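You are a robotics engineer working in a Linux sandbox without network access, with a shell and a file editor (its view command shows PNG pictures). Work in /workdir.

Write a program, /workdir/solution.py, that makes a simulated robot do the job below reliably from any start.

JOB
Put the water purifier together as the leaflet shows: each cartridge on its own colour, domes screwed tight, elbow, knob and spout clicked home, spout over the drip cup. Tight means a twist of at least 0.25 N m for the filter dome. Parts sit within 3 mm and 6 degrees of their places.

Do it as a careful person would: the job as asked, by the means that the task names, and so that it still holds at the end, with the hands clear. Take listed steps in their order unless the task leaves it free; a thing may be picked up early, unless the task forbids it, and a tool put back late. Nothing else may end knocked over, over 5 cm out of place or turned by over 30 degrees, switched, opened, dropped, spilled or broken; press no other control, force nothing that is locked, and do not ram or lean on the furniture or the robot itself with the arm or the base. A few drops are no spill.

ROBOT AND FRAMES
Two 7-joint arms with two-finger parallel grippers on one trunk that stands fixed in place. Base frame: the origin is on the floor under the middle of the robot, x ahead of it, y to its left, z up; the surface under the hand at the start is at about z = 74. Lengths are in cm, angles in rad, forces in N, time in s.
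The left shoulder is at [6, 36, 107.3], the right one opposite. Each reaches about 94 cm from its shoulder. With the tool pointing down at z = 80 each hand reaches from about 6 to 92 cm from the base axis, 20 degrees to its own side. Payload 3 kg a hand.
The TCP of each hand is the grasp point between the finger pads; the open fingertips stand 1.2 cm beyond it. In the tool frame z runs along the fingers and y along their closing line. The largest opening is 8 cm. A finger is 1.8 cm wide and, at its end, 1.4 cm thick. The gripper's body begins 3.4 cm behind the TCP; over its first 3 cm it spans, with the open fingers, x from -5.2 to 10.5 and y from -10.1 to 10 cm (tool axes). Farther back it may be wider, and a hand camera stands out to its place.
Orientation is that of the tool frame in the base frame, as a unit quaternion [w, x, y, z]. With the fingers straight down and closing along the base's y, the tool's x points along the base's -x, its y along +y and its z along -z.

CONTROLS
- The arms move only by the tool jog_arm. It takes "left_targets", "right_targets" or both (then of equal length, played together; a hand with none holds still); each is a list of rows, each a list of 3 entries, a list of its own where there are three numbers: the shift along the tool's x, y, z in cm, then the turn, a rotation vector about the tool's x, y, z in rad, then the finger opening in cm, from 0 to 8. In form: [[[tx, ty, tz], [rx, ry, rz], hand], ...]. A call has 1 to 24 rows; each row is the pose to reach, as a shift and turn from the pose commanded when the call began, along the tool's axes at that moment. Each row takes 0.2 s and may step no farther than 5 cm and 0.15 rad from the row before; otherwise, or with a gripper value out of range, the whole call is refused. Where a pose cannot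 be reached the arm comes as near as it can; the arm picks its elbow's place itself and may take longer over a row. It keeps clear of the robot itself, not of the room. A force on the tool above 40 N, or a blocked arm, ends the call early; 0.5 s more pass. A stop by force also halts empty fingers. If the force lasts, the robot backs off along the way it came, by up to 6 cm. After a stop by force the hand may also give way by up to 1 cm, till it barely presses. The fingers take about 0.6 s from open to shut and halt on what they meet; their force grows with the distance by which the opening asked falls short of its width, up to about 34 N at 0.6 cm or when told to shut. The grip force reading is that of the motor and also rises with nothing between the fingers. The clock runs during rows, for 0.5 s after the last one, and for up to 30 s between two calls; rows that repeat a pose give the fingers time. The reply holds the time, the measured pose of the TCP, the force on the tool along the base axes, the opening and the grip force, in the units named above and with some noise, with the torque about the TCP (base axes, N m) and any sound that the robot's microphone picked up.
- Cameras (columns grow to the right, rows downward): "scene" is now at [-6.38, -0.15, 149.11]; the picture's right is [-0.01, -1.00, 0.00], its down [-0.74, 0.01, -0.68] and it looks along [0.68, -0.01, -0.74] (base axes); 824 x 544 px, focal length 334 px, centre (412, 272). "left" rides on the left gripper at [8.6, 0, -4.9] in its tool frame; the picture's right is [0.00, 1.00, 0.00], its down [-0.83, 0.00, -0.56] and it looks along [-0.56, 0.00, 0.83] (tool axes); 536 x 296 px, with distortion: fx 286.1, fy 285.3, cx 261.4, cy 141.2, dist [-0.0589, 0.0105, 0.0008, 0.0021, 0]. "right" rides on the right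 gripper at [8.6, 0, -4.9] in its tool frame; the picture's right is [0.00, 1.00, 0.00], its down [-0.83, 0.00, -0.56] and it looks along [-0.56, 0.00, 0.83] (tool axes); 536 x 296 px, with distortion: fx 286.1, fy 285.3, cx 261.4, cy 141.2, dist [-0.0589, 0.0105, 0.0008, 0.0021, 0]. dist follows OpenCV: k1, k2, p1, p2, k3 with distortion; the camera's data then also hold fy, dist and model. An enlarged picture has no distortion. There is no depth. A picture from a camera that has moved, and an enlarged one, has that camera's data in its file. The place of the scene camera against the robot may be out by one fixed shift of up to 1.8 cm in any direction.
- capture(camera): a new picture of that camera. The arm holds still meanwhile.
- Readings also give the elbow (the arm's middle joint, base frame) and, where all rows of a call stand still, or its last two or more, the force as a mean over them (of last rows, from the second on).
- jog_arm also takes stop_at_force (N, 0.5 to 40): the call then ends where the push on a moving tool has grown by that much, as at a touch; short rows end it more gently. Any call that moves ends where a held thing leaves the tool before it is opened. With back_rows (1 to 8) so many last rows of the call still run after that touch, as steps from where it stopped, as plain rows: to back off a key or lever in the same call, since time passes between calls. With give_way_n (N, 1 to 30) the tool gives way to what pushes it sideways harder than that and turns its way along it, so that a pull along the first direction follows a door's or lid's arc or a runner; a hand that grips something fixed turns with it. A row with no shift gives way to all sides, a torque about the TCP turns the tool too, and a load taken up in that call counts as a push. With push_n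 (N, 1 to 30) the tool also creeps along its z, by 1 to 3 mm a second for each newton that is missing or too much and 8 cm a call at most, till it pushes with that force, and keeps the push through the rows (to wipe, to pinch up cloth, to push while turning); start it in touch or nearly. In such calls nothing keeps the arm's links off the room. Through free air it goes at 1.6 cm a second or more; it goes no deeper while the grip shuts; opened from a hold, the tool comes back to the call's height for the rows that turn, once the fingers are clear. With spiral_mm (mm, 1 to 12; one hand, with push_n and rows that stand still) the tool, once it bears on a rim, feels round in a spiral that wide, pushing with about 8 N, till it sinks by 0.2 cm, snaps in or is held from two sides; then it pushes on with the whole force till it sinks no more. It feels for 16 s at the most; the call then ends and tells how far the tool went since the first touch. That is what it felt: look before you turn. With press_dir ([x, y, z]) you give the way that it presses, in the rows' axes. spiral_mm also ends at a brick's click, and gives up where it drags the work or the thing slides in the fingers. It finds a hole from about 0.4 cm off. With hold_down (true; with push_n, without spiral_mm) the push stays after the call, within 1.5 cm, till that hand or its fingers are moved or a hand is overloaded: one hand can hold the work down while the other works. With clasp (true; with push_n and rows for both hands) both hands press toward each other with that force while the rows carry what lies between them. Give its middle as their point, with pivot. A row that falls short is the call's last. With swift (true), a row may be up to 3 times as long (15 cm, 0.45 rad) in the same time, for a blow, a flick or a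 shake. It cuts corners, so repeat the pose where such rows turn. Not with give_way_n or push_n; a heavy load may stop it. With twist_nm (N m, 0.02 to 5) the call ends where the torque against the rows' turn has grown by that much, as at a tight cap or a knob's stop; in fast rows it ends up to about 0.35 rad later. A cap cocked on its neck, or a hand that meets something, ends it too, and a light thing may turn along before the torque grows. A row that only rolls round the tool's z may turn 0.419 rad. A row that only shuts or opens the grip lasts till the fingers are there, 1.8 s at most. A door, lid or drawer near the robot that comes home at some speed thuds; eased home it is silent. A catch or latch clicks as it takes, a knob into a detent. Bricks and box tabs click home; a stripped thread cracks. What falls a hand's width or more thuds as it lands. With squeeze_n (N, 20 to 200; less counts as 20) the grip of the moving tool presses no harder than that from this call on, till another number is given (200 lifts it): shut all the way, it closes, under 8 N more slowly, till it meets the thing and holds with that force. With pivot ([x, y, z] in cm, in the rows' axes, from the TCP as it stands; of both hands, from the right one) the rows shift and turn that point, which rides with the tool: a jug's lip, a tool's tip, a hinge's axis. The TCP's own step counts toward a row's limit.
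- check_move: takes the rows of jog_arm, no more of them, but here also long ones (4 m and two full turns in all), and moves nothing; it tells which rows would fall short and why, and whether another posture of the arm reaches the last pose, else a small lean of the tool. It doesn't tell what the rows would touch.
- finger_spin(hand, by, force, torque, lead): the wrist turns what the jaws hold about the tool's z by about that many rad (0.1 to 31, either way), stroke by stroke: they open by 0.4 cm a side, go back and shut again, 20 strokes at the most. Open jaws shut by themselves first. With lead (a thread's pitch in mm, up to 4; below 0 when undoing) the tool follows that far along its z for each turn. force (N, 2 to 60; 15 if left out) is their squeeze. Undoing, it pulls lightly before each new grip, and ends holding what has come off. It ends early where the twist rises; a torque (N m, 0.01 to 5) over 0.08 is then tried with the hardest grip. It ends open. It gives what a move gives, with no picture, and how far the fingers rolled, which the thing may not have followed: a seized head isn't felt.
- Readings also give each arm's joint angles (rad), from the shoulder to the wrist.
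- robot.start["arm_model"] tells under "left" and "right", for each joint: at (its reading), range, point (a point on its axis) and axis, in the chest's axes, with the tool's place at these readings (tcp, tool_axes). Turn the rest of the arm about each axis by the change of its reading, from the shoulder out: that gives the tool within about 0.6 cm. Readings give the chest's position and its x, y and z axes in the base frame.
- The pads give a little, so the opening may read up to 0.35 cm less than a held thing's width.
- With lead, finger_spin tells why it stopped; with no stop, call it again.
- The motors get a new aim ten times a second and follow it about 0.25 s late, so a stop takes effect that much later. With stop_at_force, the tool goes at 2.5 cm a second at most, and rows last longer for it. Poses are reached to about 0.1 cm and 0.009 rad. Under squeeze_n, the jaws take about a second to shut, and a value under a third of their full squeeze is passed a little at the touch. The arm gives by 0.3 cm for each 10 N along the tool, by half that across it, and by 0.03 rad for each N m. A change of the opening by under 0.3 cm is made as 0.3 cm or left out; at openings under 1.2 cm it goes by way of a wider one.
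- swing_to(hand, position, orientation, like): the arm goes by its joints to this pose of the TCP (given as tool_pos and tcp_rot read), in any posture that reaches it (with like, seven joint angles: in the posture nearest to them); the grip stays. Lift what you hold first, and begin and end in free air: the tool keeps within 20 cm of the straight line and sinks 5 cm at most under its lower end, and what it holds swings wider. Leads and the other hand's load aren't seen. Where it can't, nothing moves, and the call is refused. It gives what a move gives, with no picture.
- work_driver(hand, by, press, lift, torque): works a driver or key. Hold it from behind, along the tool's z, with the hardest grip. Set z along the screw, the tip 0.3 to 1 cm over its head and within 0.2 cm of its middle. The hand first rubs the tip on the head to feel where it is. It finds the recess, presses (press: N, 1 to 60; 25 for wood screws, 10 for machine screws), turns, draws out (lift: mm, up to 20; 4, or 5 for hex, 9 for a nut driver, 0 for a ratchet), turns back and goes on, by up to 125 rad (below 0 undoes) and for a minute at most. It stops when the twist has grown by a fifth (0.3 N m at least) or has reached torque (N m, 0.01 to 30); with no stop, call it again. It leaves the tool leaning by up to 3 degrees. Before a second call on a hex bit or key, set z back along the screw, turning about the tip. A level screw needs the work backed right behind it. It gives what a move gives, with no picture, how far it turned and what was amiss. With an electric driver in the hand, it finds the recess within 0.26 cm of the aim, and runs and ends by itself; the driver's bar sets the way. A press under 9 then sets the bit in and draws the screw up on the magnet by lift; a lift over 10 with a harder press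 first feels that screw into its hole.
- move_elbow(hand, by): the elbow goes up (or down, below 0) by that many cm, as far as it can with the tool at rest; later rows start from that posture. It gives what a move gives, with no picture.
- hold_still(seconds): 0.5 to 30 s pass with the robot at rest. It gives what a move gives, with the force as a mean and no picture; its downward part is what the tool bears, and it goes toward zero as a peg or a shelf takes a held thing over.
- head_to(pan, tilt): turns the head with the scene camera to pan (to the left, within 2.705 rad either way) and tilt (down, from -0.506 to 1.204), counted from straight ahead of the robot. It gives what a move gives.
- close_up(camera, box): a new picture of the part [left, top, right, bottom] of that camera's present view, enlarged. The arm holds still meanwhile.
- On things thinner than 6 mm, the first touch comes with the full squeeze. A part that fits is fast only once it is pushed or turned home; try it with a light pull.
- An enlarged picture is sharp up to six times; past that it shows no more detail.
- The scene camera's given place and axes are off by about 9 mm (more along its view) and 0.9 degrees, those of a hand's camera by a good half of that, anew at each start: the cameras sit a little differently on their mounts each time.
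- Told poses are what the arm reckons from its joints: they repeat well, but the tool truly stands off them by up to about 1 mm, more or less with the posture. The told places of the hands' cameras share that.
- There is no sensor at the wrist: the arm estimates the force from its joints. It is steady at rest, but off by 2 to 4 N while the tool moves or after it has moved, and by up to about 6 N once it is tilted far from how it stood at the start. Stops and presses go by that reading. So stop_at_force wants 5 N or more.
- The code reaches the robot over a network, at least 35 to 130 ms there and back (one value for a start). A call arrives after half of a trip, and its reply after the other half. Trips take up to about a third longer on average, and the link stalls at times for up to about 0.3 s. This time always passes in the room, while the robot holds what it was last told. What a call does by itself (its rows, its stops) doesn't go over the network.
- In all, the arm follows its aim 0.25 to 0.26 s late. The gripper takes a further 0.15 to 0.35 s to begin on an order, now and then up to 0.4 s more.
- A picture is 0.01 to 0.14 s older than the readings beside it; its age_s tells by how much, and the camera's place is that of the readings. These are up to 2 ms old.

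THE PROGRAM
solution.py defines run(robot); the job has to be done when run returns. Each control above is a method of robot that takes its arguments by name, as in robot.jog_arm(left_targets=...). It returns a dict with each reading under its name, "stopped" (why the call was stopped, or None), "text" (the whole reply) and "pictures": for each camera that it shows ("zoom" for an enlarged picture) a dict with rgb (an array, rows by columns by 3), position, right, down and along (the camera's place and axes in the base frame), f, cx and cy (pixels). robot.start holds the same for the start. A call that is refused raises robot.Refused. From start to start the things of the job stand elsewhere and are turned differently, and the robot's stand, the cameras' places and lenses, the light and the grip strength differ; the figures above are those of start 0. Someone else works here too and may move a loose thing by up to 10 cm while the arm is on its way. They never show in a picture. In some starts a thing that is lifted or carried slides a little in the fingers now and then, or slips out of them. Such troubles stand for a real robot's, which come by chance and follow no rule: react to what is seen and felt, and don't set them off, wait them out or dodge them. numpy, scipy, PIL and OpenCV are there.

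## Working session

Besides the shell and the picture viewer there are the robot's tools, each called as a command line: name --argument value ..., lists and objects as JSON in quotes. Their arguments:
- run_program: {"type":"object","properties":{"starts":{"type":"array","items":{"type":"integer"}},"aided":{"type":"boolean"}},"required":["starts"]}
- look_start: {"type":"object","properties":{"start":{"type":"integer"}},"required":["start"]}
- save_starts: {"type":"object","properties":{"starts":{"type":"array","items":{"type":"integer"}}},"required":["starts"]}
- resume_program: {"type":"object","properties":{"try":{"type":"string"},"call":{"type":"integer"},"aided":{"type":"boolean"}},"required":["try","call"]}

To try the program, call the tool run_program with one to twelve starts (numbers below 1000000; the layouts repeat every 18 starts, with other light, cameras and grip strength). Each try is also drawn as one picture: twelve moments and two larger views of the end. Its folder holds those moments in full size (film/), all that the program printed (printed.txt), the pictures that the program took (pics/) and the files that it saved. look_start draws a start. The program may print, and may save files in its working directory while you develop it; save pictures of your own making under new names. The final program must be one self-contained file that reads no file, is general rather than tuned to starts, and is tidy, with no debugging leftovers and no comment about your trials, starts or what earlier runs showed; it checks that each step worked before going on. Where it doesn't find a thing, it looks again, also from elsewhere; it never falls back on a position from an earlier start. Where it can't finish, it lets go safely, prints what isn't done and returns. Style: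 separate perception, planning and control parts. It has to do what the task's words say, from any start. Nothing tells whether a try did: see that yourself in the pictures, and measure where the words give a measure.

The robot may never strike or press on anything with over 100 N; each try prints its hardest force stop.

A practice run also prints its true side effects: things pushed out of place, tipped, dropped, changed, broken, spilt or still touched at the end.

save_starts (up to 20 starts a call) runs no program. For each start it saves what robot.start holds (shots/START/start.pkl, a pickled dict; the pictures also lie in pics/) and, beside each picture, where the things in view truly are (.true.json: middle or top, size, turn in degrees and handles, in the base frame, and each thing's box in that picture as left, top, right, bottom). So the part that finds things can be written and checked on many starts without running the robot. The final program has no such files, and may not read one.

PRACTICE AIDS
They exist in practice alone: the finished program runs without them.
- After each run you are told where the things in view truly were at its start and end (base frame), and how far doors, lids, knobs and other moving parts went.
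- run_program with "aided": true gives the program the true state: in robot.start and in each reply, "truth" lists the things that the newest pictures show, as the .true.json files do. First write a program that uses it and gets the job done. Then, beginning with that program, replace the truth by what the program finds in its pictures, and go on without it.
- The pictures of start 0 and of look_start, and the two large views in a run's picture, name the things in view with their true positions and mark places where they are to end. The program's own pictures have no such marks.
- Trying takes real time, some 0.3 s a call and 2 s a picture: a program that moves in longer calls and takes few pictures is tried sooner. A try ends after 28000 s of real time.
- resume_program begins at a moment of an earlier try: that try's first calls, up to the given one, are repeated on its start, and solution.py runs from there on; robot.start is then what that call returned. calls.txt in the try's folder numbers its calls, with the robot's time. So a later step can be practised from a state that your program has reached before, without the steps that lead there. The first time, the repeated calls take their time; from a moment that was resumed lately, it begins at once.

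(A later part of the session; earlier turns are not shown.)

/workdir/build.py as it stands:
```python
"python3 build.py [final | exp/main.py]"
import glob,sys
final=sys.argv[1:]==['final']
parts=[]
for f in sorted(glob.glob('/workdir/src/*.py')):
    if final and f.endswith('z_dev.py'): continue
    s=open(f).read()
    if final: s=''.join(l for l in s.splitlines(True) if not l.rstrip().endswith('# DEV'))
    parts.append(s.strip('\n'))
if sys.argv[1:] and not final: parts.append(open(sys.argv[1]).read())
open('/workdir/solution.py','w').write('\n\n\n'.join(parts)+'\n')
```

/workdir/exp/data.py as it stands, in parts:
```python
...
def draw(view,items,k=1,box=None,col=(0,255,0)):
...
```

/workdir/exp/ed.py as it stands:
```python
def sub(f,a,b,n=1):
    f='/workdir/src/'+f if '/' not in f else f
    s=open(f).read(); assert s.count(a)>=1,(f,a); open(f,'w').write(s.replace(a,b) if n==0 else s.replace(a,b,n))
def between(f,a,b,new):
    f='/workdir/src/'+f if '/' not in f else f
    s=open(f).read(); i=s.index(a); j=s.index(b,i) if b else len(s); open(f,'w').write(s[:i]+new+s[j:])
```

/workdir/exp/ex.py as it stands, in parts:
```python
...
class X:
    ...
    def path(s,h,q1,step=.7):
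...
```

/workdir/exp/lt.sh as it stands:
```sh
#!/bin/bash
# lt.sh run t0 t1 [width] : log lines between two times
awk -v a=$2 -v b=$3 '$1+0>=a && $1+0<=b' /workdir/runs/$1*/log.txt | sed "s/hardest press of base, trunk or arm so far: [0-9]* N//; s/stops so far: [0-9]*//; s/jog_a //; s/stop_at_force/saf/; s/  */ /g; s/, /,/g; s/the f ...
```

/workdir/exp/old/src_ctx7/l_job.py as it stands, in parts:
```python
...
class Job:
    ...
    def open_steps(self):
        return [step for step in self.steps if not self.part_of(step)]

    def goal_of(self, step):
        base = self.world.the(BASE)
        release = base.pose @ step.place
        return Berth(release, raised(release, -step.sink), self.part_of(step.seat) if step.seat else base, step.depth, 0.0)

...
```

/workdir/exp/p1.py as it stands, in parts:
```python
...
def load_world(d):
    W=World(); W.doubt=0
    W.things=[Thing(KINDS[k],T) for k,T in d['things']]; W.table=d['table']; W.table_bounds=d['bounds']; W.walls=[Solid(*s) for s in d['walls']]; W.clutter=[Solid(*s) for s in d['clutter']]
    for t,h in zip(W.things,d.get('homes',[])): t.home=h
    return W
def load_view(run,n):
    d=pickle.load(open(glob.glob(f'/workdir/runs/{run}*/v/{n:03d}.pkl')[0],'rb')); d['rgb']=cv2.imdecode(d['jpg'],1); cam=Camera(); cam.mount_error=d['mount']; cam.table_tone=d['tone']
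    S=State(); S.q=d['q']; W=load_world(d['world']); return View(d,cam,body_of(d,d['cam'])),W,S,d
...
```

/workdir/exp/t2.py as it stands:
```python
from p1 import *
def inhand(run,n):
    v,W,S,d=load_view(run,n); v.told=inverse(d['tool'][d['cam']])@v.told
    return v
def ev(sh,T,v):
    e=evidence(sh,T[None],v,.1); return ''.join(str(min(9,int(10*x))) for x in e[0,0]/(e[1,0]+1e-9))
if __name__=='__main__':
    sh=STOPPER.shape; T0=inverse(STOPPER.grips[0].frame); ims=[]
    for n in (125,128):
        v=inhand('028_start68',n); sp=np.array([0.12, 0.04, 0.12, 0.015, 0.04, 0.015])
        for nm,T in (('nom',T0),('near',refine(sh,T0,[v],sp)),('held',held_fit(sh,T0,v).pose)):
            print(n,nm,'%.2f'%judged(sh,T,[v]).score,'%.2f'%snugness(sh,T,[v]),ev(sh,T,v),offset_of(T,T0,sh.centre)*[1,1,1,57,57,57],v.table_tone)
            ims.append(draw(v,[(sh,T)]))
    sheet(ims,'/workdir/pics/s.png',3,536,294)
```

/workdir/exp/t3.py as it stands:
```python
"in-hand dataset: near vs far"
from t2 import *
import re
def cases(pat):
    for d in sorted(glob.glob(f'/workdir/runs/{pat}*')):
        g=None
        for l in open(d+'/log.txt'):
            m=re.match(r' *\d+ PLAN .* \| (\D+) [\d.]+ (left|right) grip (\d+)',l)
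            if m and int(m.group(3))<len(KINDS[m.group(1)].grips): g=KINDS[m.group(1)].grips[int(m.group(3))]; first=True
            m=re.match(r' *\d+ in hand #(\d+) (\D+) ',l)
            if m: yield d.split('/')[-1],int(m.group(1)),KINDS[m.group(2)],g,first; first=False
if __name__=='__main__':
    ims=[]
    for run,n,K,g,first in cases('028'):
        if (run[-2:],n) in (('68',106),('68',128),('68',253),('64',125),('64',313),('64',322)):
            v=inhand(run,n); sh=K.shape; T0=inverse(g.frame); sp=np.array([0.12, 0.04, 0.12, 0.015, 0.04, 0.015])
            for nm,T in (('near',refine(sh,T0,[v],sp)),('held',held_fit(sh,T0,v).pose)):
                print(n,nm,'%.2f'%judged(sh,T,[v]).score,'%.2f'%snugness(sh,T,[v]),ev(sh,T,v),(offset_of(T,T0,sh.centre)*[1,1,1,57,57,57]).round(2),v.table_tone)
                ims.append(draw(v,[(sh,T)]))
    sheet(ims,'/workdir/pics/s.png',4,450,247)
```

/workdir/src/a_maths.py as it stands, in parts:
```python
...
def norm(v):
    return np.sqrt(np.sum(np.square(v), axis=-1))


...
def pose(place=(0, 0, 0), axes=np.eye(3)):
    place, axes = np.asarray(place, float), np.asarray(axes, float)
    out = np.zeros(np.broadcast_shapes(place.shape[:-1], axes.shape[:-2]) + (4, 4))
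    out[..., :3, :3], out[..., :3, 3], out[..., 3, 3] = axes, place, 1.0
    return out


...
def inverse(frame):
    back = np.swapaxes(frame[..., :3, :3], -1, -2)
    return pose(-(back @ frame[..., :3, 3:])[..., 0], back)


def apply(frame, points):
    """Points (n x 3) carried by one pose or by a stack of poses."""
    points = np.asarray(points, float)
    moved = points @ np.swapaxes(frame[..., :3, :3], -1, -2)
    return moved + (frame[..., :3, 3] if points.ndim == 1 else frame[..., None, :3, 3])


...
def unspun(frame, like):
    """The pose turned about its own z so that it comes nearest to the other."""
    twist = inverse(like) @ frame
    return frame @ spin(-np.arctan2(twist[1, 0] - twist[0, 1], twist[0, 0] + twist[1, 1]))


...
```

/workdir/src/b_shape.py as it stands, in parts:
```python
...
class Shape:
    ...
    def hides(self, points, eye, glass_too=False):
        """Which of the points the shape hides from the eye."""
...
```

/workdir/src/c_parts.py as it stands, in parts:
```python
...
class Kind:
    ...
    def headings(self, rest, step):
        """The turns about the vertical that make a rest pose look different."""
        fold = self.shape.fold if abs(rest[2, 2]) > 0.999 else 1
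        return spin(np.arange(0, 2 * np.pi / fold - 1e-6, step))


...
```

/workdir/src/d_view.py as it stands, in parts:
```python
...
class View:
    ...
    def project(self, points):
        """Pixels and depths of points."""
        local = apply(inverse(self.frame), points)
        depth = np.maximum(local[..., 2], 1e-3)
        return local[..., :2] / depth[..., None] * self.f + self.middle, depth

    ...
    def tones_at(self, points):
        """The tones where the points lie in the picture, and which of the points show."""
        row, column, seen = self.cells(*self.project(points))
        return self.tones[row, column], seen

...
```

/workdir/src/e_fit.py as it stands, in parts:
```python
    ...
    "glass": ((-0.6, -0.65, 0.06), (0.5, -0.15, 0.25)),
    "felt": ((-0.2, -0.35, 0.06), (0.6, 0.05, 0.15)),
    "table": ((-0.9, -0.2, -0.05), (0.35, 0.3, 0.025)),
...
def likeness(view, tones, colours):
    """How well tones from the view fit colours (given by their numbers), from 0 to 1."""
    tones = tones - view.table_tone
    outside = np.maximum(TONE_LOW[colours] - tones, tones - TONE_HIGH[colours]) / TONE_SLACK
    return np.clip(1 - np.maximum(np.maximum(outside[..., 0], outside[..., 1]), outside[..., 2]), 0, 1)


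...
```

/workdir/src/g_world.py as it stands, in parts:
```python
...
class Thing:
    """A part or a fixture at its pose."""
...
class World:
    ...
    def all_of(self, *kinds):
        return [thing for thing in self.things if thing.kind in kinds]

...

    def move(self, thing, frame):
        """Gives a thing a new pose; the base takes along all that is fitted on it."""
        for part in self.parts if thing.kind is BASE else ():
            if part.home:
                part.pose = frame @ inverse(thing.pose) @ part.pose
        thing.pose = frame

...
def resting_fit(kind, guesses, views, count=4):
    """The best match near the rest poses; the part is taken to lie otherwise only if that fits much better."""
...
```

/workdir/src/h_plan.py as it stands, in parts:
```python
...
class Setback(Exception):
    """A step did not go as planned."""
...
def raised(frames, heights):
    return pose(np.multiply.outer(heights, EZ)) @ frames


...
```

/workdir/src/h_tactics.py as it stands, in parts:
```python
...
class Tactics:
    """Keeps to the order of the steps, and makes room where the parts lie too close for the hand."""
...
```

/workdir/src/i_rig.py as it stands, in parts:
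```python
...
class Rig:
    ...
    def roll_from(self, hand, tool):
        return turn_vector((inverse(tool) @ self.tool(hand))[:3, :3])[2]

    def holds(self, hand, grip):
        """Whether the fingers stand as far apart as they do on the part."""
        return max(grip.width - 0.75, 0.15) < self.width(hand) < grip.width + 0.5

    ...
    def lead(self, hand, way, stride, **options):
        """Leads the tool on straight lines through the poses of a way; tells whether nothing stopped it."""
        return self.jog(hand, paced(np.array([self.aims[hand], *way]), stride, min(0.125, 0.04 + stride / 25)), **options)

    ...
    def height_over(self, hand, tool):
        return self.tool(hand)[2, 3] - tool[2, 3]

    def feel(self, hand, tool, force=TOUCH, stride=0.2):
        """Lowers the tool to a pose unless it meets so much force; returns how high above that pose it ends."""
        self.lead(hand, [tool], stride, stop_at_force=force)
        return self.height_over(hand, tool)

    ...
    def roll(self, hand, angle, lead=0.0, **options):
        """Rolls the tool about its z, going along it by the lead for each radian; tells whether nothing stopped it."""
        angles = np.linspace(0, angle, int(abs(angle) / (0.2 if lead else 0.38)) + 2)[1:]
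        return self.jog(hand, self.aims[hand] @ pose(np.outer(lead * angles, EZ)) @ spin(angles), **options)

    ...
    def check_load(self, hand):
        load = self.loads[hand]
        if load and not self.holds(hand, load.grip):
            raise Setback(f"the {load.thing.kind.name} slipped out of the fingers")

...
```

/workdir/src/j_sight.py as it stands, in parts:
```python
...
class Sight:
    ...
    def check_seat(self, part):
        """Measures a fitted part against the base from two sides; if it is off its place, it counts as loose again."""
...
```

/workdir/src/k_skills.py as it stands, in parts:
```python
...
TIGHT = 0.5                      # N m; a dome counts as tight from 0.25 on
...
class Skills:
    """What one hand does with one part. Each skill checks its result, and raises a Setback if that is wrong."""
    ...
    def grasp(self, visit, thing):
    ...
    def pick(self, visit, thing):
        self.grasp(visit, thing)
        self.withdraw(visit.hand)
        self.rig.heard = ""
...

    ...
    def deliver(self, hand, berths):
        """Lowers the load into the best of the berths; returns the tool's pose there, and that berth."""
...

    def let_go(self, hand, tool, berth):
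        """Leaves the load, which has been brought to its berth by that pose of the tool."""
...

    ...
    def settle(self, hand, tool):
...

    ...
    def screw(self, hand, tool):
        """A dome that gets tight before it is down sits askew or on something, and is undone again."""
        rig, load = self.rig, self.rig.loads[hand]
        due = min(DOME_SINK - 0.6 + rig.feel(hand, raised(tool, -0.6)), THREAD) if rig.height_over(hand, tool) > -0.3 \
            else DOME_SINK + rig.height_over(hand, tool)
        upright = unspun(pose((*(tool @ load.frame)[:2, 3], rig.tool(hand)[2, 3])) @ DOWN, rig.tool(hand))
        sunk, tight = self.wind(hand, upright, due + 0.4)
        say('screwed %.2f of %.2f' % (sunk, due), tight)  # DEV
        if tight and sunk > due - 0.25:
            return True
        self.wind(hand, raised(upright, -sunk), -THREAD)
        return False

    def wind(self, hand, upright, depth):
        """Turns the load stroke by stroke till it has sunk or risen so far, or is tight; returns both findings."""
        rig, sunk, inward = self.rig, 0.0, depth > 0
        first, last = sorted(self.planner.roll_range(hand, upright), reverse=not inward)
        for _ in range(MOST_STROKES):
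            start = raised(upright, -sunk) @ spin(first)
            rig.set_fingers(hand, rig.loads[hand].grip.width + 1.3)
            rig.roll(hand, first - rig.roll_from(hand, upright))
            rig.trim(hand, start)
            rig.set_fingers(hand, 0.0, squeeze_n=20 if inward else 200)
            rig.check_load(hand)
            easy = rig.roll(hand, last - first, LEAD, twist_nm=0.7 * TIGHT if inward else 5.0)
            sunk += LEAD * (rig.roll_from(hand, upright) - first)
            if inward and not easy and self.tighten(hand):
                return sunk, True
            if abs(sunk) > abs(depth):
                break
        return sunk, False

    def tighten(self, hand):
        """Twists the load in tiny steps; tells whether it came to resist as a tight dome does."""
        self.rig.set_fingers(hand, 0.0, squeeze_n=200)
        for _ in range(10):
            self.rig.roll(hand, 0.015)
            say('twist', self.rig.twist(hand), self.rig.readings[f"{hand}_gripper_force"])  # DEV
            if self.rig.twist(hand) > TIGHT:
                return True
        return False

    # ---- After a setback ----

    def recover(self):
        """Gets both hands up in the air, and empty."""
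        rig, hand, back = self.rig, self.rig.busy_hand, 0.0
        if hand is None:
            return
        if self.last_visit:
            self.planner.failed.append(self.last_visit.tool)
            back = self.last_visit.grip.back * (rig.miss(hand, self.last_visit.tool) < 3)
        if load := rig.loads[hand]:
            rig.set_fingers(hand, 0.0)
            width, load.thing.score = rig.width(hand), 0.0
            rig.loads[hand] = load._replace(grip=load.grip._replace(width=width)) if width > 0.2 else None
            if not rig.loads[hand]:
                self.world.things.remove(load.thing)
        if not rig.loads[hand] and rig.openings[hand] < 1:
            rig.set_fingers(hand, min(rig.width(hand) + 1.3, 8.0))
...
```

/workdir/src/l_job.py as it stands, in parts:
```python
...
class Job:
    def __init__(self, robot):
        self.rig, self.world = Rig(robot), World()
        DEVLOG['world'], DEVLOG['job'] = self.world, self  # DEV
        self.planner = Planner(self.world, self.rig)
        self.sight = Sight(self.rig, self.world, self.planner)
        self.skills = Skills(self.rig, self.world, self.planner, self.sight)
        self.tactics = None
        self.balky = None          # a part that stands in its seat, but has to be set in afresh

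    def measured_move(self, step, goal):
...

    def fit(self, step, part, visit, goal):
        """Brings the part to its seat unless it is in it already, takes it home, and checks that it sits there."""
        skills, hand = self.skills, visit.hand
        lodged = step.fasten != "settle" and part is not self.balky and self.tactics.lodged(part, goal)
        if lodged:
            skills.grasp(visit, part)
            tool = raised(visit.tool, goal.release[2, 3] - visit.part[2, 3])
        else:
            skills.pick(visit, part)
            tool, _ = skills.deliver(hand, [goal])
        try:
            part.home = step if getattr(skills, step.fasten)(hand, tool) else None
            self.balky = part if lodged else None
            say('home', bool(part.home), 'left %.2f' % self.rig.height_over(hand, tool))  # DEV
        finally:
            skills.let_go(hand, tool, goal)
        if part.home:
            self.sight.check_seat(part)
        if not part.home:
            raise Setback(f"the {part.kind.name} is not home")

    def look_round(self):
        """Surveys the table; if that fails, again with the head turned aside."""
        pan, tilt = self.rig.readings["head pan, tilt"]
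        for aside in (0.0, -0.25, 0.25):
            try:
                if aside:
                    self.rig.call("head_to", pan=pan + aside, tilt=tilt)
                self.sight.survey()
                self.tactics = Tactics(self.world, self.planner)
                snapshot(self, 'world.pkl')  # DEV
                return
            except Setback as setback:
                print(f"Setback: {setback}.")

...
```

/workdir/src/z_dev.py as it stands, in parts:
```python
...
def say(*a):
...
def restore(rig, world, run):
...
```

```bash
cd /workdir/exp && python3 - <<'EOF'
from ed import *
between('k_skills.py','        due = min(DOME_SINK - 0.6','        upright = unspun','''        rig.feel(hand, raised(rig.aims[hand], -0.6))
        due = min(DOME_SINK + rig.height_over(hand, tool), THREAD)
''')
sub('k_skills.py','''    # ---- After a setback ----
''','''    # ---- After a setback ----

    def unseat(self, hand):
        """Lifts the load out of its seat if a light pull will do; tells whether it did."""
        rig, start = self.rig, self.rig.aims[hand]
        loose = rig.lead(hand, [raised(start, 1.5)], 0.2, stop_at_force=TOUCH)
        if not loose:
            rig.lead(hand, [start], 0.2)
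        return loose
''')
sub('l_job.py','''        self.balky = None          # a part that stands in its seat, but has to be set in afresh
''','')
between('l_job.py','    def fit(','    def look_round(','''    def fit(self, step, part, visit, goal):
        """Brings the part to its seat unless it is in it already, takes it home, and checks that it sits there."""
        skills, hand = self.skills, visit.hand
        lodged = step.fasten != "settle" and self.tactics.lodged(part, goal)
        if lodged:
            skills.grasp(visit, part)
            tool = raised(visit.tool, goal.release[2, 3] - visit.part[2, 3])
        else:
            skills.pick(visit, part)
            tool, _ = skills.deliver(hand, [goal])
        try:
            home = getattr(skills, step.fasten)(hand, tool) or (lodged and skills.settle(hand, raised(tool, -step.sink)))
        except Setback:
            home = lodged = False
        say('home', home, 'left %.2f' % self.rig.height_over(hand, tool))  # DEV
        if lodged and not home and skills.unseat(hand):
            self.world.doubt_all_under(part)
            raise Setback(f"the {part.kind.name} does not go home, and is taken out again")
        skills.let_go(hand, tool, goal)
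        if home:
            part.home, part.score = step, 0.0
            self.sight.check_seat(part)
        if not part.home:
            raise Setback(f"the {part.kind.name} is not home")

''')
sub('g_world.py','''    def move(self, thing, frame):''','''    def doubt_all_under(self, thing):
        for part in self.parts:
            if norm((part.centre - thing.centre)[:2]) < 1.5:
                part.score = 0.0

    def move(self, thing, frame):''')
s=open('/workdir/src/z_dev.py').read()
s+='''def revive(robot, run, n):
    "a Job with the world as it was at picture n of a run (for resume_program)"
    import glob
    folder = glob.glob('/workdir/runs/%s*' % run)[0]; S = pickle.load(open('/workdir/shots/0/start.pkl', 'rb'))
    for k in ('arm_model', 'pictures'):
        if not robot.start.get(k) or k == 'pictures': robot.start[k] = S[k]
    job = Job(robot); restore(job.rig, job.world, run); job.tactics = Tactics(job.world, job.planner)
    d = pickle.load(open(folder + '/v/%03d.pkl' % n, 'rb'))['world']; kinds = {k.name: k for k in KIT + [BASE, BOARD, BLOCK, LEAFLET]}
    job.world.things = [Thing(kinds[k], T) for k, T in d['things']]
    for t, h in zip(job.world.things, d['homes']): t.home = None if h is None else job.tactics.steps[h]
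    return job
'''
open('/workdir/src/z_dev.py','w').write(s)
EOF
cat > main_screw.py <<'EOF'
def run(robot):
    job = revive(robot, '028_start59', 174); rig, W, hand = job.rig, job.world, 'right'
    step = job.tactics.open_steps()[0]; goal = job.tactics.goal_of(step); print(step.kind.name, goal.release[:3, 3])
    part = min(job.tactics.loose(DOME), key=lambda t: abs(t.pose[2, 2] - 1)); g = DOME.grips[0]
    rig.loads[hand] = Load(part, g, inverse(g.frame)); rig.busy_hand = hand; rig.openings[hand] = 0.0
    tool = unspun(goal.release, rig.tool(hand) @ inverse(g.frame)) @ g.frame
    print(job.skills.screw(hand, tool), rig.readings['clock'])
    job.skills.let_go(hand, tool, goal); part.home = step; job.sight.check_seat(part); print(part.home is step)
EOF
cd .. && grep -n "#17[0-5]" runs/028_start59/log.txt | cut -c1-120; python3 build.py exp/main_screw.py
```

```text
398:1504 glance #170 purifier base 0.28 sh0.33 sn0.93 e0897959 [56.73, -22.31, 77.07] tilt 0 moved [0.02, 0.08, -0.03, -
400:1507 in hand #171 filter dome 0.35 sh0.82 sn0.75 e7798746 [-0.1, 0.11, 4.95] tilt 180 moved [-0.05, 0.1, 0.06, 0.86,
401:1508 seat #172 purifier base 0.28 sh0.28 sn0.93 e0999959 [56.7, -22.25, 77.1] tilt 0 moved [-0.01, 0.14, 0.0, 0.0, -
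405:1527 in hand #173 filter dome 0.31 sh0.82 sn0.61 e4897448 [-0.12, 0.09, 4.92] tilt 180 moved [-0.02, -0.02, -0.03, 0
406:1528 seat #174 purifier base 0.22 sh0.28 sn0.96 e0998049 [56.72, -22.28, 77.1] tilt 0 moved [0.01, -0.03, -0.0, -0.0
417:2581 glance #175 filter dome 0.10 sh0.84 sn0.28 e1200276 [61.22, -22.01, 83.48] tilt 0 moved [0.02, -0.1, -0.02, -0.
```

resume_program --try "028_start59" --call 419 --aided true

```text
start 59: the program crashed; ended at 671 s after 4 calls; force stops 0; side effects: none; picture: runs/032_start59/film.png
truly, at the start (base frame, cm): purifier base middle [56.9, -22.4, 77.1], turned -85.0 degrees; sealing ring middle [37.8, -9.2, 75.7], turned -89.0 degrees; sediment cartridge middle [42.1, 11.0, 78.2], turned 77.0 degrees; cartridge stopper middle [44.0, -43.9, 75.3], turned -85.0 degrees; sealing ring middle [37.9, -16.7, 75.7], turned -89.0 degrees; carbon cartridge middle [50.1, 6.9, 78.2], turned 69.0 degrees; cartridge stopper middle [31.4, -31.9, 75.3], turned -29.0 degrees; sealing ring middle [38.1, -24.2, 75.7], turned -89.0 degrees; mineral cartridge middle [30.7, 2.5, 78.2], turned -99.0 degrees; cartridge stopper middle [50.2, -45.9, 75.3], turned -68.0 degrees; drip cup middle [56.8, -57.3, 74.9], turned -20.0 degrees; drip grid middle [47.3, -55.5, 75.1], turned 67.0 degrees; filter dome middle [66.0, -55.0, 76.7], turned 177.0 degrees; filter dome middle [57.2, -47.2, 80.2], turned -72.0 degrees; filter dome middle [74.2, -48.4, 76.7], turned -162.0 degrees; hose elbow middle [42.2, -1.3, 75.0], turned -34.0 degrees
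truly, at the end (base frame, cm): purifier base middle [56.7, -22.4, 77.1], turned -85.0 degrees; sealing ring middle [60.4, -11.9, 77.0], turned -130.0 degrees; sediment cartridge middle [60.3, -12.0, 82.8], turned 38.0 degrees; sealing ring middle [61.4, -21.9, 77.0], turned -149.0 degrees; carbon cartridge middle [61.3, -21.9, 82.8], turned 1.0 degrees; sealing ring middle [62.2, -31.9, 77.0], turned -145.0 degrees; mineral cartridge middle [62.2, -31.9, 82.8], turned 157.0 degrees; cartridge stopper middle [62.2, -31.9, 87.4], turned -21.0 degrees; drip cup middle [56.8, -57.3, 74.9], turned -20.0 degrees; drip grid middle [47.3, -55.5, 75.1], turned 67.0 degrees; filter dome middle [61.3, -21.9, 84.4], turned -177.0 degrees; filter dome middle [60.4, -12.0, 83.5], turned 130.0 degrees; filter dome middle [74.2, -48.4, 76.7], turned -162.0 degrees; hose elbow middle [42.2, -1.3, 75.0], turned -34.0 degrees; curved spout middle [64.3, 12.1, 75.3], turned -104.0 degrees; tap knob middle [43.1, -48.9, 75.5], turned -89.0 degrees
filter dome [ 61.18761393 -21.89440523  78.59980534]
Traceback (most recent call last):
  File "solution.py", line 3001, in run
    print(job.skills.screw(hand, tool), rig.readings['clock'])
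          ~~~~~~~~~~~~~~~~^^^^^^^^^^^^
  File "solution.py", line 2721, in screw
    sunk, tight = self.wind(hand, upright, due + 0.4)
                  ~~~~~~~~~^^^^^^^^^^^^^^^^^^^^^^^^^^
  File "solution.py", line 2736, in wind
    rig.trim(hand, start)
    ~~~~~~~~^^^^^^^^^^^^^
  File "solution.py", line 2132, in trim
    self.move(hand, [tool], 0.6)
    ~~~~~~~~~^^^^^^^^^^^^^^^^^^^
  File "solution.py", line 2126, in move
    self.check_load(hand)
    ~~~~~~~~~~~~~~~^^^^^^
  File "solution.py", line 2213, in check_load
    raise Setback(f"the {load.thing.kind.name} slipped out of the fingers")
<run_path>.Setback: the filter dome slipped out of the fingers
```

```bash
cd /workdir/exp && python3 - <<'EOF'
from ed import *
sub('i_rig.py','if load and not self.holds(hand, load.grip):','if load and not self.openings[hand] and not self.holds(hand, load.grip):')
EOF
cd .. && python3 build.py exp/main_screw.py
```

```text
(no output)
```

resume_program --try "028_start59" --call 419 --aided true

```text
start 59: the program ran to its end; ended at 759 s after 59 calls; force stops 0; side effects: none; picture: runs/033_start59/film.png
truly, at the start (base frame, cm): purifier base middle [56.9, -22.4, 77.1], turned -85.0 degrees; sealing ring middle [37.8, -9.2, 75.7], turned -89.0 degrees; sediment cartridge middle [42.1, 11.0, 78.2], turned 77.0 degrees; cartridge stopper middle [44.0, -43.9, 75.3], turned -85.0 degrees; sealing ring middle [37.9, -16.7, 75.7], turned -89.0 degrees; carbon cartridge middle [50.1, 6.9, 78.2], turned 69.0 degrees; cartridge stopper middle [31.4, -31.9, 75.3], turned -29.0 degrees; sealing ring middle [38.1, -24.2, 75.7], turned -89.0 degrees; mineral cartridge middle [30.7, 2.5, 78.2], turned -99.0 degrees; cartridge stopper middle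 [50.2, -45.9, 75.3], turned -68.0 degrees; drip cup middle [56.8, -57.3, 74.9], turned -20.0 degrees; drip grid middle [47.3, -55.5, 75.1], turned 67.0 degrees; filter dome middle [66.0, -55.0, 76.7], turned 177.0 degrees; filter dome middle [57.2, -47.2, 80.2], turned -72.0 degrees; filter dome middle [74.2, -48.4, 76.7], turned -162.0 degrees; hose elbow middle [42.2, -1.3, 75.0], turned -34.0 degrees
truly, at the end (base frame, cm): purifier base middle [56.7, -22.4, 77.1], turned -85.0 degrees; sealing ring middle [60.4, -11.9, 77.0], turned -130.0 degrees; sediment cartridge middle [60.3, -12.0, 82.8], turned 38.0 degrees; sealing ring middle [61.4, -21.9, 77.0], turned -149.0 degrees; carbon cartridge middle [61.3, -21.9, 82.8], turned 0.0 degrees; sealing ring middle [62.2, -31.9, 77.0], turned -145.0 degrees; mineral cartridge middle [62.1, -31.9, 82.8], turned 157.0 degrees; cartridge stopper middle [62.1, -31.9, 87.4], turned -21.0 degrees; drip cup middle [56.8, -57.3, 74.9], turned -20.0 degrees; drip grid middle [47.3, -55.5, 75.1], turned 67.0 degrees; filter dome middle [61.3, -22.0, 83.5], turned 176.0 degrees; filter dome middle [60.4, -12.0, 83.5], turned 130.0 degrees; filter dome middle [74.2, -48.4, 76.7], turned -162.0 degrees; hose elbow middle [42.2, -1.3, 75.0], turned -34.0 degrees; curved spout middle [64.3, 12.1, 75.3], turned -104.0 degrees; tap knob middle [43.1, -48.9, 75.5], turned -89.0 degrees
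filter dome [ 61.18761393 -21.89440523  78.59980534]
True 749.3
True
```

```bash
cd /workdir && bash exp/lt.sh 033_start59 0 9999 135 | grep -v " r 2 \[" | tail -42
```

```text
 88 r 1 [61.31,-21.93,89.24] F [-0.3,0.4,0.1] w 5.29 
 88 twist 0.03 30.2
 91 r 1 [61.31,-21.94,89.24] F [0.1,0.8,0.8] w 5.29 
 91 twist -0.03 29.7
 96 r 1 [61.31,-21.94,89.24] F [0.2,1.3,1.0] w 5.29 
 96 twist -0.03 30.0
 100 r 1 [61.32,-21.94,89.24] F [0.8,1.3,0.0] w 5.29 
 100 twist 0.02 30.2
 107 r 4 [61.25,-21.94,89.27] F [0.5,2.7,-0.9] w 6.69 
 108 r 1 [61.17,-21.91,89.29] F [0.1,1.7,-0.7] w 6.69 
 114 r 2 {'squeeze_n': 20} [61.14,-21.95,89.25] F [-1.0,-1.3,-1.9] w 5.32 
 138 r 16 {'twist_nm': 0.35} [61.44,-22.14,89.13] F [7.6,-4.6,-0.9] w 5.29 
 150 r 8 [61.2,-21.86,89.09] F [0.4,1.2,-2.7] w 6.69 
 151 r 1 [61.19,-21.88,89.11] F [0.1,1.8,-2.7] w 6.69 
 159 r 2 {'squeeze_n': 20} [61.15,-21.97,89.11] F [-1.8,-0.2,-2.6] w 5.24 
 193 r 16 {'twist_nm': 0.35} [61.41,-22.14,88.98] F [7.4,-2.3,0.4] w 5.24 
 205 r 8 [61.16,-21.97,88.96] F [0.5,1.6,-2.0] w 6.75 
 206 r 1 [61.18,-21.83,88.99] F [0.2,1.9,-1.5] w 6.75 
 215 r 2 {'squeeze_n': 20} [61.13,-21.92,88.92] F [-4.1,0.6,-0.1] w 5.21 
 245 r 16 {'twist_nm': 0.35} [61.45,-22.14,88.82] F [7.8,-4.9,-1.0] w 5.21 
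 257 r 8 [61.15,-21.81,88.84] F [0.6,-0.8,0.3] w 6.72 
 258 r 1 [61.19,-21.94,88.71] F [0.0,0.7,-0.4] w 6.72 
 259 r 1 [61.27,-21.89,88.75] F [0.7,1.9,-0.2] w 6.72 
 266 r 2 {'squeeze_n': 20} [61.19,-22.0,88.73] F [-1.0,-0.2,1.2] w 5.29 
 301 r 16 {'twist_nm': 0.35} [61.38,-22.1,88.63] F [4.3,-3.6,-2.3] w 5.29 
 312 r 8 [61.22,-21.89,88.62] F [0.6,1.0,-1.6] w 6.69 
 312 r 1 [61.26,-21.96,88.61] F [0.3,0.7,-0.6] w 6.69 
 314 r 1 [61.13,-21.87,88.64] F [0.5,0.7,0.3] w 6.69 
 320 r 2 {'squeeze_n': 20} [61.11,-21.95,88.65] F [-0.9,-1.7,0.2] w 5.26 
 351 r 16 {'twist_nm': 0.35} [61.46,-22.12,88.54] F [11.9,-4.8,0.4] w 5.26 
 363 r 8 [61.2,-21.86,88.59] F [0.3,0.2,-0.9] w 6.66 
 364 r 1 [61.17,-21.86,88.45] F [0.3,1.1,-1.1] w 6.66 
 373 r 2 {'squeeze_n': 20} [61.11,-21.96,88.44] F [0.0,1.2,-0.9] w 5.18 
 404 r 16 {'twist_nm': 0.35} [61.4,-22.11,88.36] F [0.4,1.9,-0.5] w 5.18 stopped in row 16: the torque grew by the amount asked
 412 r 2 {'squeeze_n': 200} [61.4,-22.11,88.37] F [-0.1,1.5,-0.7] w 5.18 
 418 r 1 [61.39,-22.11,88.36] F [-2.2,-1.3,-0.9] w 5.18 
 418 twist 0.58 29.9
 418 screwed 0.90 of 0.88 True
 428 r 3 [61.46,-22.11,89.88] F [0.0,0.4,-1.1] w 7.36 
 439 r 18 [63.69,-26.27,98.14] F [-0.4,1.7,-1.4] w 7.36 
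 441 seat #3 base 0.19 sh0.28 sn0.82 e9999919 [56.76,-22.43,77.1] tilt 0 moved [0.05,-0.18,-0.0,0.0,-0.0,0.0]
 441 check #3 dome 0.32 sh0.85 sn0.68 e4463476 [61.26,-22.07,83.49] tilt 0 moved [0.02,0.0,-0.01,-0.15,0.18,-0.0]
```

```bash
cd /workdir/exp && python3 - <<'EOF'
from ed import *
sub('k_skills.py','''            easy = rig.roll(hand, last - first, LEAD, twist_nm=0.7 * TIGHT if inward else 5.0)
            sunk += LEAD * (rig.roll_from(hand, upright) - first)
''','''            gripped = rig.tool(hand)
            easy = rig.roll(hand, last - first, LEAD, twist_nm=0.8 * TIGHT if inward else 5.0)
            sunk += LEAD * (rig.roll_from(hand, upright) - first)
            upright = pose(((gripped + rig.tool(hand)) / 2 - upright)[:3, 3] * (1, 1, 0)) @ upright      # the axis as felt
''')
sub('k_skills.py','for _ in range(10):','for _ in range(6):')
EOF
grep -n "find #\|inspect #\(8\|9\|10\)\|SETBACK" ../runs/028_start60/log.txt | sed -n 18,60p | cut -c1-130
```

```text
53: 166 find #33 filter dome 0.41 sh1.00 sn0.65 e6463589 [73.93, -58.38, 76.79] tilt 91 
54: 166 find #33 filter dome 0.41 sh0.50 sn0.83 e8679089 [57.26, -50.98, 80.2] tilt 0 
55: 166 find #33 hose elbow 0.40 sh1.00 sn0.90 e8645289 [78.92, 1.87, 74.97] tilt 90 
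56: 167 find #33 stopper 0.44 sh0.64 sn0.84 e8830699 [64.58, -51.96, 75.31] tilt 0 
57: 167 find #33 knob 0.31 sh0.65 sn0.82 e0085599 [58.83, -58.34, 74.99] tilt 1 
58: 167 find #33 knob 0.31 sh0.65 sn0.82 e0085599 [58.83, -58.35, 74.98] tilt 1 
159: 431 inspect #80 white cartridge 0.68 sh1.00 sn0.72 e7797799 [70.98, 5.49, 78.26] tilt 1 
169: 452 SETBACK the right hand did not get where it should (stopped in row 4 (right hand): the held thing left the tool; the comm
197: 483 find #84 white cartridge 0.43 sh1.00 sn0.61 e3889278 [45.02, -11.56, 77.13] tilt 89 
198: 484 find #84 white cartridge 0.43 sh1.00 sn0.59 e4889278 [45.04, -11.56, 77.09] tilt 89 
201: 506 inspect #86 white cartridge 0.16 sh1.00 sn0.33 e3523064 [45.21, -12.23, 76.85] tilt 74 
202: 512 find #86 white cartridge 0.39 sh1.00 sn0.42 e3797278 [42.49, -11.01, 76.45] tilt 88 
203: 512 find #86 white cartridge 0.41 sh1.00 sn0.46 e3986278 [42.28, -10.99, 76.67] tilt 88 
206: 527 inspect #88 white cartridge 0.08 sh1.00 sn0.26 e3101148 [42.83, -11.31, 79.32] tilt 15 
207: 533 find #88 white cartridge 0.19 sh0.64 sn0.47 e8320088 [79.86, -45.5, 75.86] tilt 91 
208: 533 find #88 white cartridge 0.25 sh0.94 sn0.85 e8976729 [69.5, 12.7, 75.88] tilt 91 
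209: 533 find #88 white cartridge 0.19 sh0.65 sn0.49 e8220088 [79.87, -45.51, 75.85] tilt 91 
211: 549 find #89 white cartridge 0.25 sh0.57 sn0.61 e2810688 [80.81, -28.22, 75.84] tilt 89 
212: 549 find #89 white cartridge 0.25 sh0.57 sn0.61 e4810389 [80.78, -28.35, 75.85] tilt 90 
213: 549 find #89 white cartridge 0.26 sh0.57 sn0.60 e3810688 [80.81, -28.23, 75.83] tilt 89 
214: 550 find #89 white cartridge 0.25 sh0.57 sn0.63 e3810588 [80.82, -28.18, 75.84] tilt 88 
215: 551 find #89 white cartridge 0.25 sh0.57 sn0.62 e4810388 [80.77, -28.36, 75.85] tilt 91 
216: 551 find #89 white cartridge 0.25 sh0.64 sn0.83 e3740095 [79.27, -34.57, 75.85] tilt 91 
218: 558 find #90 white cartridge 0.28 sh0.59 sn0.71 e3820298 [84.8, -11.37, 75.86] tilt 89 
219: 558 find #90 white cartridge 0.29 sh0.60 sn0.62 e1455597 [84.79, -11.46, 75.84] tilt 92 
220: 558 find #90 white cartridge 0.27 sh0.57 sn0.62 e3225587 [84.8, -11.39, 75.85] tilt 91 
221: 559 find #90 white cartridge 0.26 sh0.57 sn0.58 e2215596 [84.8, -11.4, 75.85] tilt 90 
222: 559 find #90 white cartridge 0.27 sh0.60 sn0.62 e1055597 [84.78, -11.47, 75.85] tilt 92 
223: 560 find #90 white cartridge 0.27 sh0.59 sn0.70 e3820298 [84.8, -11.37, 75.86] tilt 89 
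225: 567 find #91 white cartridge 0.23 sh0.65 sn0.60 e0017398 [77.55, -41.84, 75.85] tilt 89 
226: 567 find #91 white cartridge 0.23 sh0.65 sn0.67 e4800296 [77.8, -40.8, 75.87] tilt 90 
227: 567 find #91 white cartridge 0.24 sh0.65 sn0.67 e4800296 [77.79, -40.82, 75.87] tilt 91 
228: 569 find #91 white cartridge 0.24 sh0.65 sn0.69 e4800296 [77.8, -40.78, 75.88] tilt 90 
229: 569 find #91 white cartridge 0.29 sh0.65 sn0.65 e2037497 [77.79, -40.81, 75.87] tilt 90 
230: 569 find #91 white cartridge 0.26 sh0.59 sn0.80 e1055498 [77.81, -40.9, 75.75] tilt 85 
232: 578 find #92 white cartridge 0.17 sh0.68 sn0.62 e2820259 [77.63, -41.29, 75.83] tilt 90 
233: 578 find #92 white cartridge 0.18 sh0.68 sn0.62 e2820259 [77.61, -41.29, 75.86] tilt 89 
234: 578 find #92 white cartridge 0.17 sh0.70 sn0.60 e2820259 [77.61, -41.31, 75.85] tilt 90 
235: 580 find #92 white cartridge 0.17 sh0.69 sn0.59 e2820259 [77.62, -41.29, 75.85] tilt 90 
236: 581 find #92 white cartridge 0.17 sh0.69 sn0.61 e2820259 [77.61, -41.3, 75.87] tilt 90 
237: 581 find #92 white cartridge 0.15 sh0.69 sn0.56 e0830159 [77.6, -41.29, 75.87] tilt 91 
239: 593 find #93 white cartridge 0.24 sh0.56 sn0.53 e0424689 [85.29, -9.93, 75.84] tilt 89 
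240: 593 find #93 white cartridge 0.24 sh0.55 sn0.54 e0224688 [84.89, -11.55, 75.86] tilt 91 
```

```bash
cd /workdir/exp && cat > t6.py <<'EOF'
"tones of skins in all inspected views"
from t3 import *
A={}
for d in sorted(glob.glob('/workdir/runs/02[3-8]*')):
    if not os.path.exists(d+'/log.txt'): continue
    run=d.split('/')[-1]
    for m in re.finditer(r'inspect #(\d+) (\D+) ([\d.]+) sh([\d.]+) sn([\d.]+) (e\d+) (\[.*\]) tilt (\d+)',open(d+'/log.txt').read()):
        n=int(m.group(1)); K=KINDS[m.group(2)]
        if float(m.group(3))+float(m.group(5))<.9 or not os.path.exists(d+'/v/%03d.pkl'%(n+1)): continue
        W=load_world(pickle.load(open(d+'/v/%03d.pkl'%(n+1),'rb'))['world']); t=min(W.all_of(K),key=lambda t:norm(t.centre-eval(m.group(7))))
        v=load_view(run,n)[0]; sk=K.shape.skin; sk=sk[~K.shape.hides(sk[:,:3],apply(inverse(t.pose),v.eye))]
        tn,seen=v.tones_at(apply(t.pose,sk[:,:3]))
        for c in np.unique(sk[:,3]).astype(int):
            w=seen&(sk[:,3]==c)
            if w.sum()>4: A.setdefault(COLOURS[c],[]).append((*np.median(tn[w]-v.table_tone,0),likeness(v,tn[w],c).mean(),int(run[-2:]),n,int(m.group(8))))
for c,v in A.items():
    v=np.array(v); print(c,len(v),np.percentile(v[:,:4],[0,10,50,90,100],axis=0).T.round(2).tolist())
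print(np.array(A['felt']).round(2).tolist())
v,W,S,d=load_view('028_start60',84); K=CARTRIDGES['white']
g=pose((69.5,12.7,74))@K.headings(K.rests[1],.1)@K.rests[1]; m=resting_fit(K,g,[v]); print(m.score,m.share,ev(K.shape,m.pose,v),v.rgb.shape,v.project(apply(m.pose,K.shape.centre)))
cv2.imwrite('/workdir/pics/s.png',draw(v,[(K.shape,m.pose)],.5)[...,::-1])
EOF
python3 t6.py
```

```text
metal 33 [[-0.27, -0.2, 0.1, 0.45, 0.81], [-0.52, -0.28, -0.03, 0.03, 0.15], [0.06, 0.07, 0.1, 0.15, 0.2], [0.43, 0.51, 0.7, 0.94, 1.0]]
white 77 [[-0.07, 0.09, 0.29, 0.69, 0.95], [-0.59, -0.44, -0.27, -0.13, -0.04], [0.09, 0.1, 0.12, 0.14, 0.16], [0.29, 0.45, 0.6, 1.0, 1.0]]
glass 64 [[-0.26, -0.18, -0.02, 0.1, 0.54], [-0.71, -0.55, -0.44, -0.11, -0.06], [0.04, 0.06, 0.15, 0.16, 0.17], [0.35, 0.51, 0.97, 1.0, 1.0]]
blue 56 [[-0.74, -0.4, -0.13, 0.08, 0.24], [-1.84, -1.61, -1.38, -1.1, -0.77], [0.13, 0.17, 0.28, 0.39, 0.42], [0.31, 0.61, 0.87, 1.0, 1.0]]
black 41 [[-1.59, -1.47, -0.76, -0.62, -0.53], [-0.54, -0.46, -0.38, -0.05, 0.02], [0.08, 0.09, 0.1, 0.12, 0.12], [0.63, 0.84, 1.0, 1.0, 1.0]]
felt 13 [[-0.19, -0.06, 0.15, 0.54, 0.73], [-0.44, -0.41, -0.12, -0.01, 0.05], [0.08, 0.09, 0.12, 0.13, 0.14], [0.27, 0.39, 0.95, 1.0, 1.0]]
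orange 10 [[-0.67, -0.63, -0.58, -0.37, -0.32], [0.85, 0.86, 0.96, 1.18, 1.28], [-0.13, -0.13, -0.1, -0.09, -0.09], [0.92, 0.92, 0.96, 0.99, 1.0]]
red 12 [[-0.48, -0.44, -0.24, -0.01, 0.09], [0.52, 0.57, 0.94, 1.14, 1.17], [-0.6, -0.58, -0.52, -0.39, -0.33], [0.64, 0.8, 0.9, 0.98, 1.0]]
slate 8 [[-0.51, -0.5, -0.37, -0.23, -0.21], [-0.43, -0.41, -0.34, -0.27, -0.26], [0.1, 0.1, 0.11, 0.13, 0.14], [0.74, 0.75, 0.87, 0.98, 0.99]]
[[0.15, -0.04, 0.1, 0.98, 42.0, 84.0, 1.0], [0.41, -0.12, 0.12, 1.0, 50.0, 65.0, 1.0], [0.15, -0.06, 0.11, 0.99, 42.0, 69.0, 1.0], [0.05, -0.19, 0.09, 1.0, 50.0, 65.0, 0.0], [-0.08, -0.01, 0.12, 0.95, 42.0, 75.0, 0.0], [0.06, -0.16, 0.08, 0.97, 50.0, 71.0, 0.0], [0.07, -0.1, 0.12, 0.95, 60.0, 80.0, 1.0], [0.73, -0.41, 0.11, 0.27, 60.0, 98.0, 90.0], [0.55, -0.41, 0.13, 0.46, 60.0, 100.0, 89.0], [0.52, -0.44, 0.12, 0.38, 60.0, 108.0, 90.0], [-0.02, -0.06, 0.12, 0.91, 60.0, 116.0, 1.0], [0.15, -0.2, 0.09, 1.0, 64.0, 72.0, 1.0], [-0.19, 0.05, 0.14, 0.68, 68.0, 88.0, 1.0]]
0.28572734919577775 1.0 9974739 (1332, 1932, 3) (array([367.813, 507.301]), np.float64(100.7608580585076))
```

```bash
cd /workdir/exp && python3 - <<'EOF'
from ed import *
sub('e_fit.py','"felt": ((-0.2, -0.35, 0.06), (0.6, 0.05, 0.15)),','"felt": ((-0.25, -0.52, 0.06), (0.85, 0.05, 0.15)),')
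EOF
python3 t6.py | tail -1; cat all6.sh; cd ..; python3 build.py
```

```text
0.5337278422358823 1.0 4789878 (1332, 1932, 3) (array([367.445, 507.455]), np.float64(100.74538799504143))
export OMP_NUM_THREADS=1 OPENBLAS_NUM_THREADS=1; cd /workdir/exp
python3 v6.py "range(0,18,2)" /workdir/pics/a.png > /tmp/a.txt 2>&1 &
python3 v6.py "range(1,18,2)" /workdir/pics/b.png > /tmp/b.txt 2>&1; wait; cat /tmp/a.txt /tmp/b.txt
```

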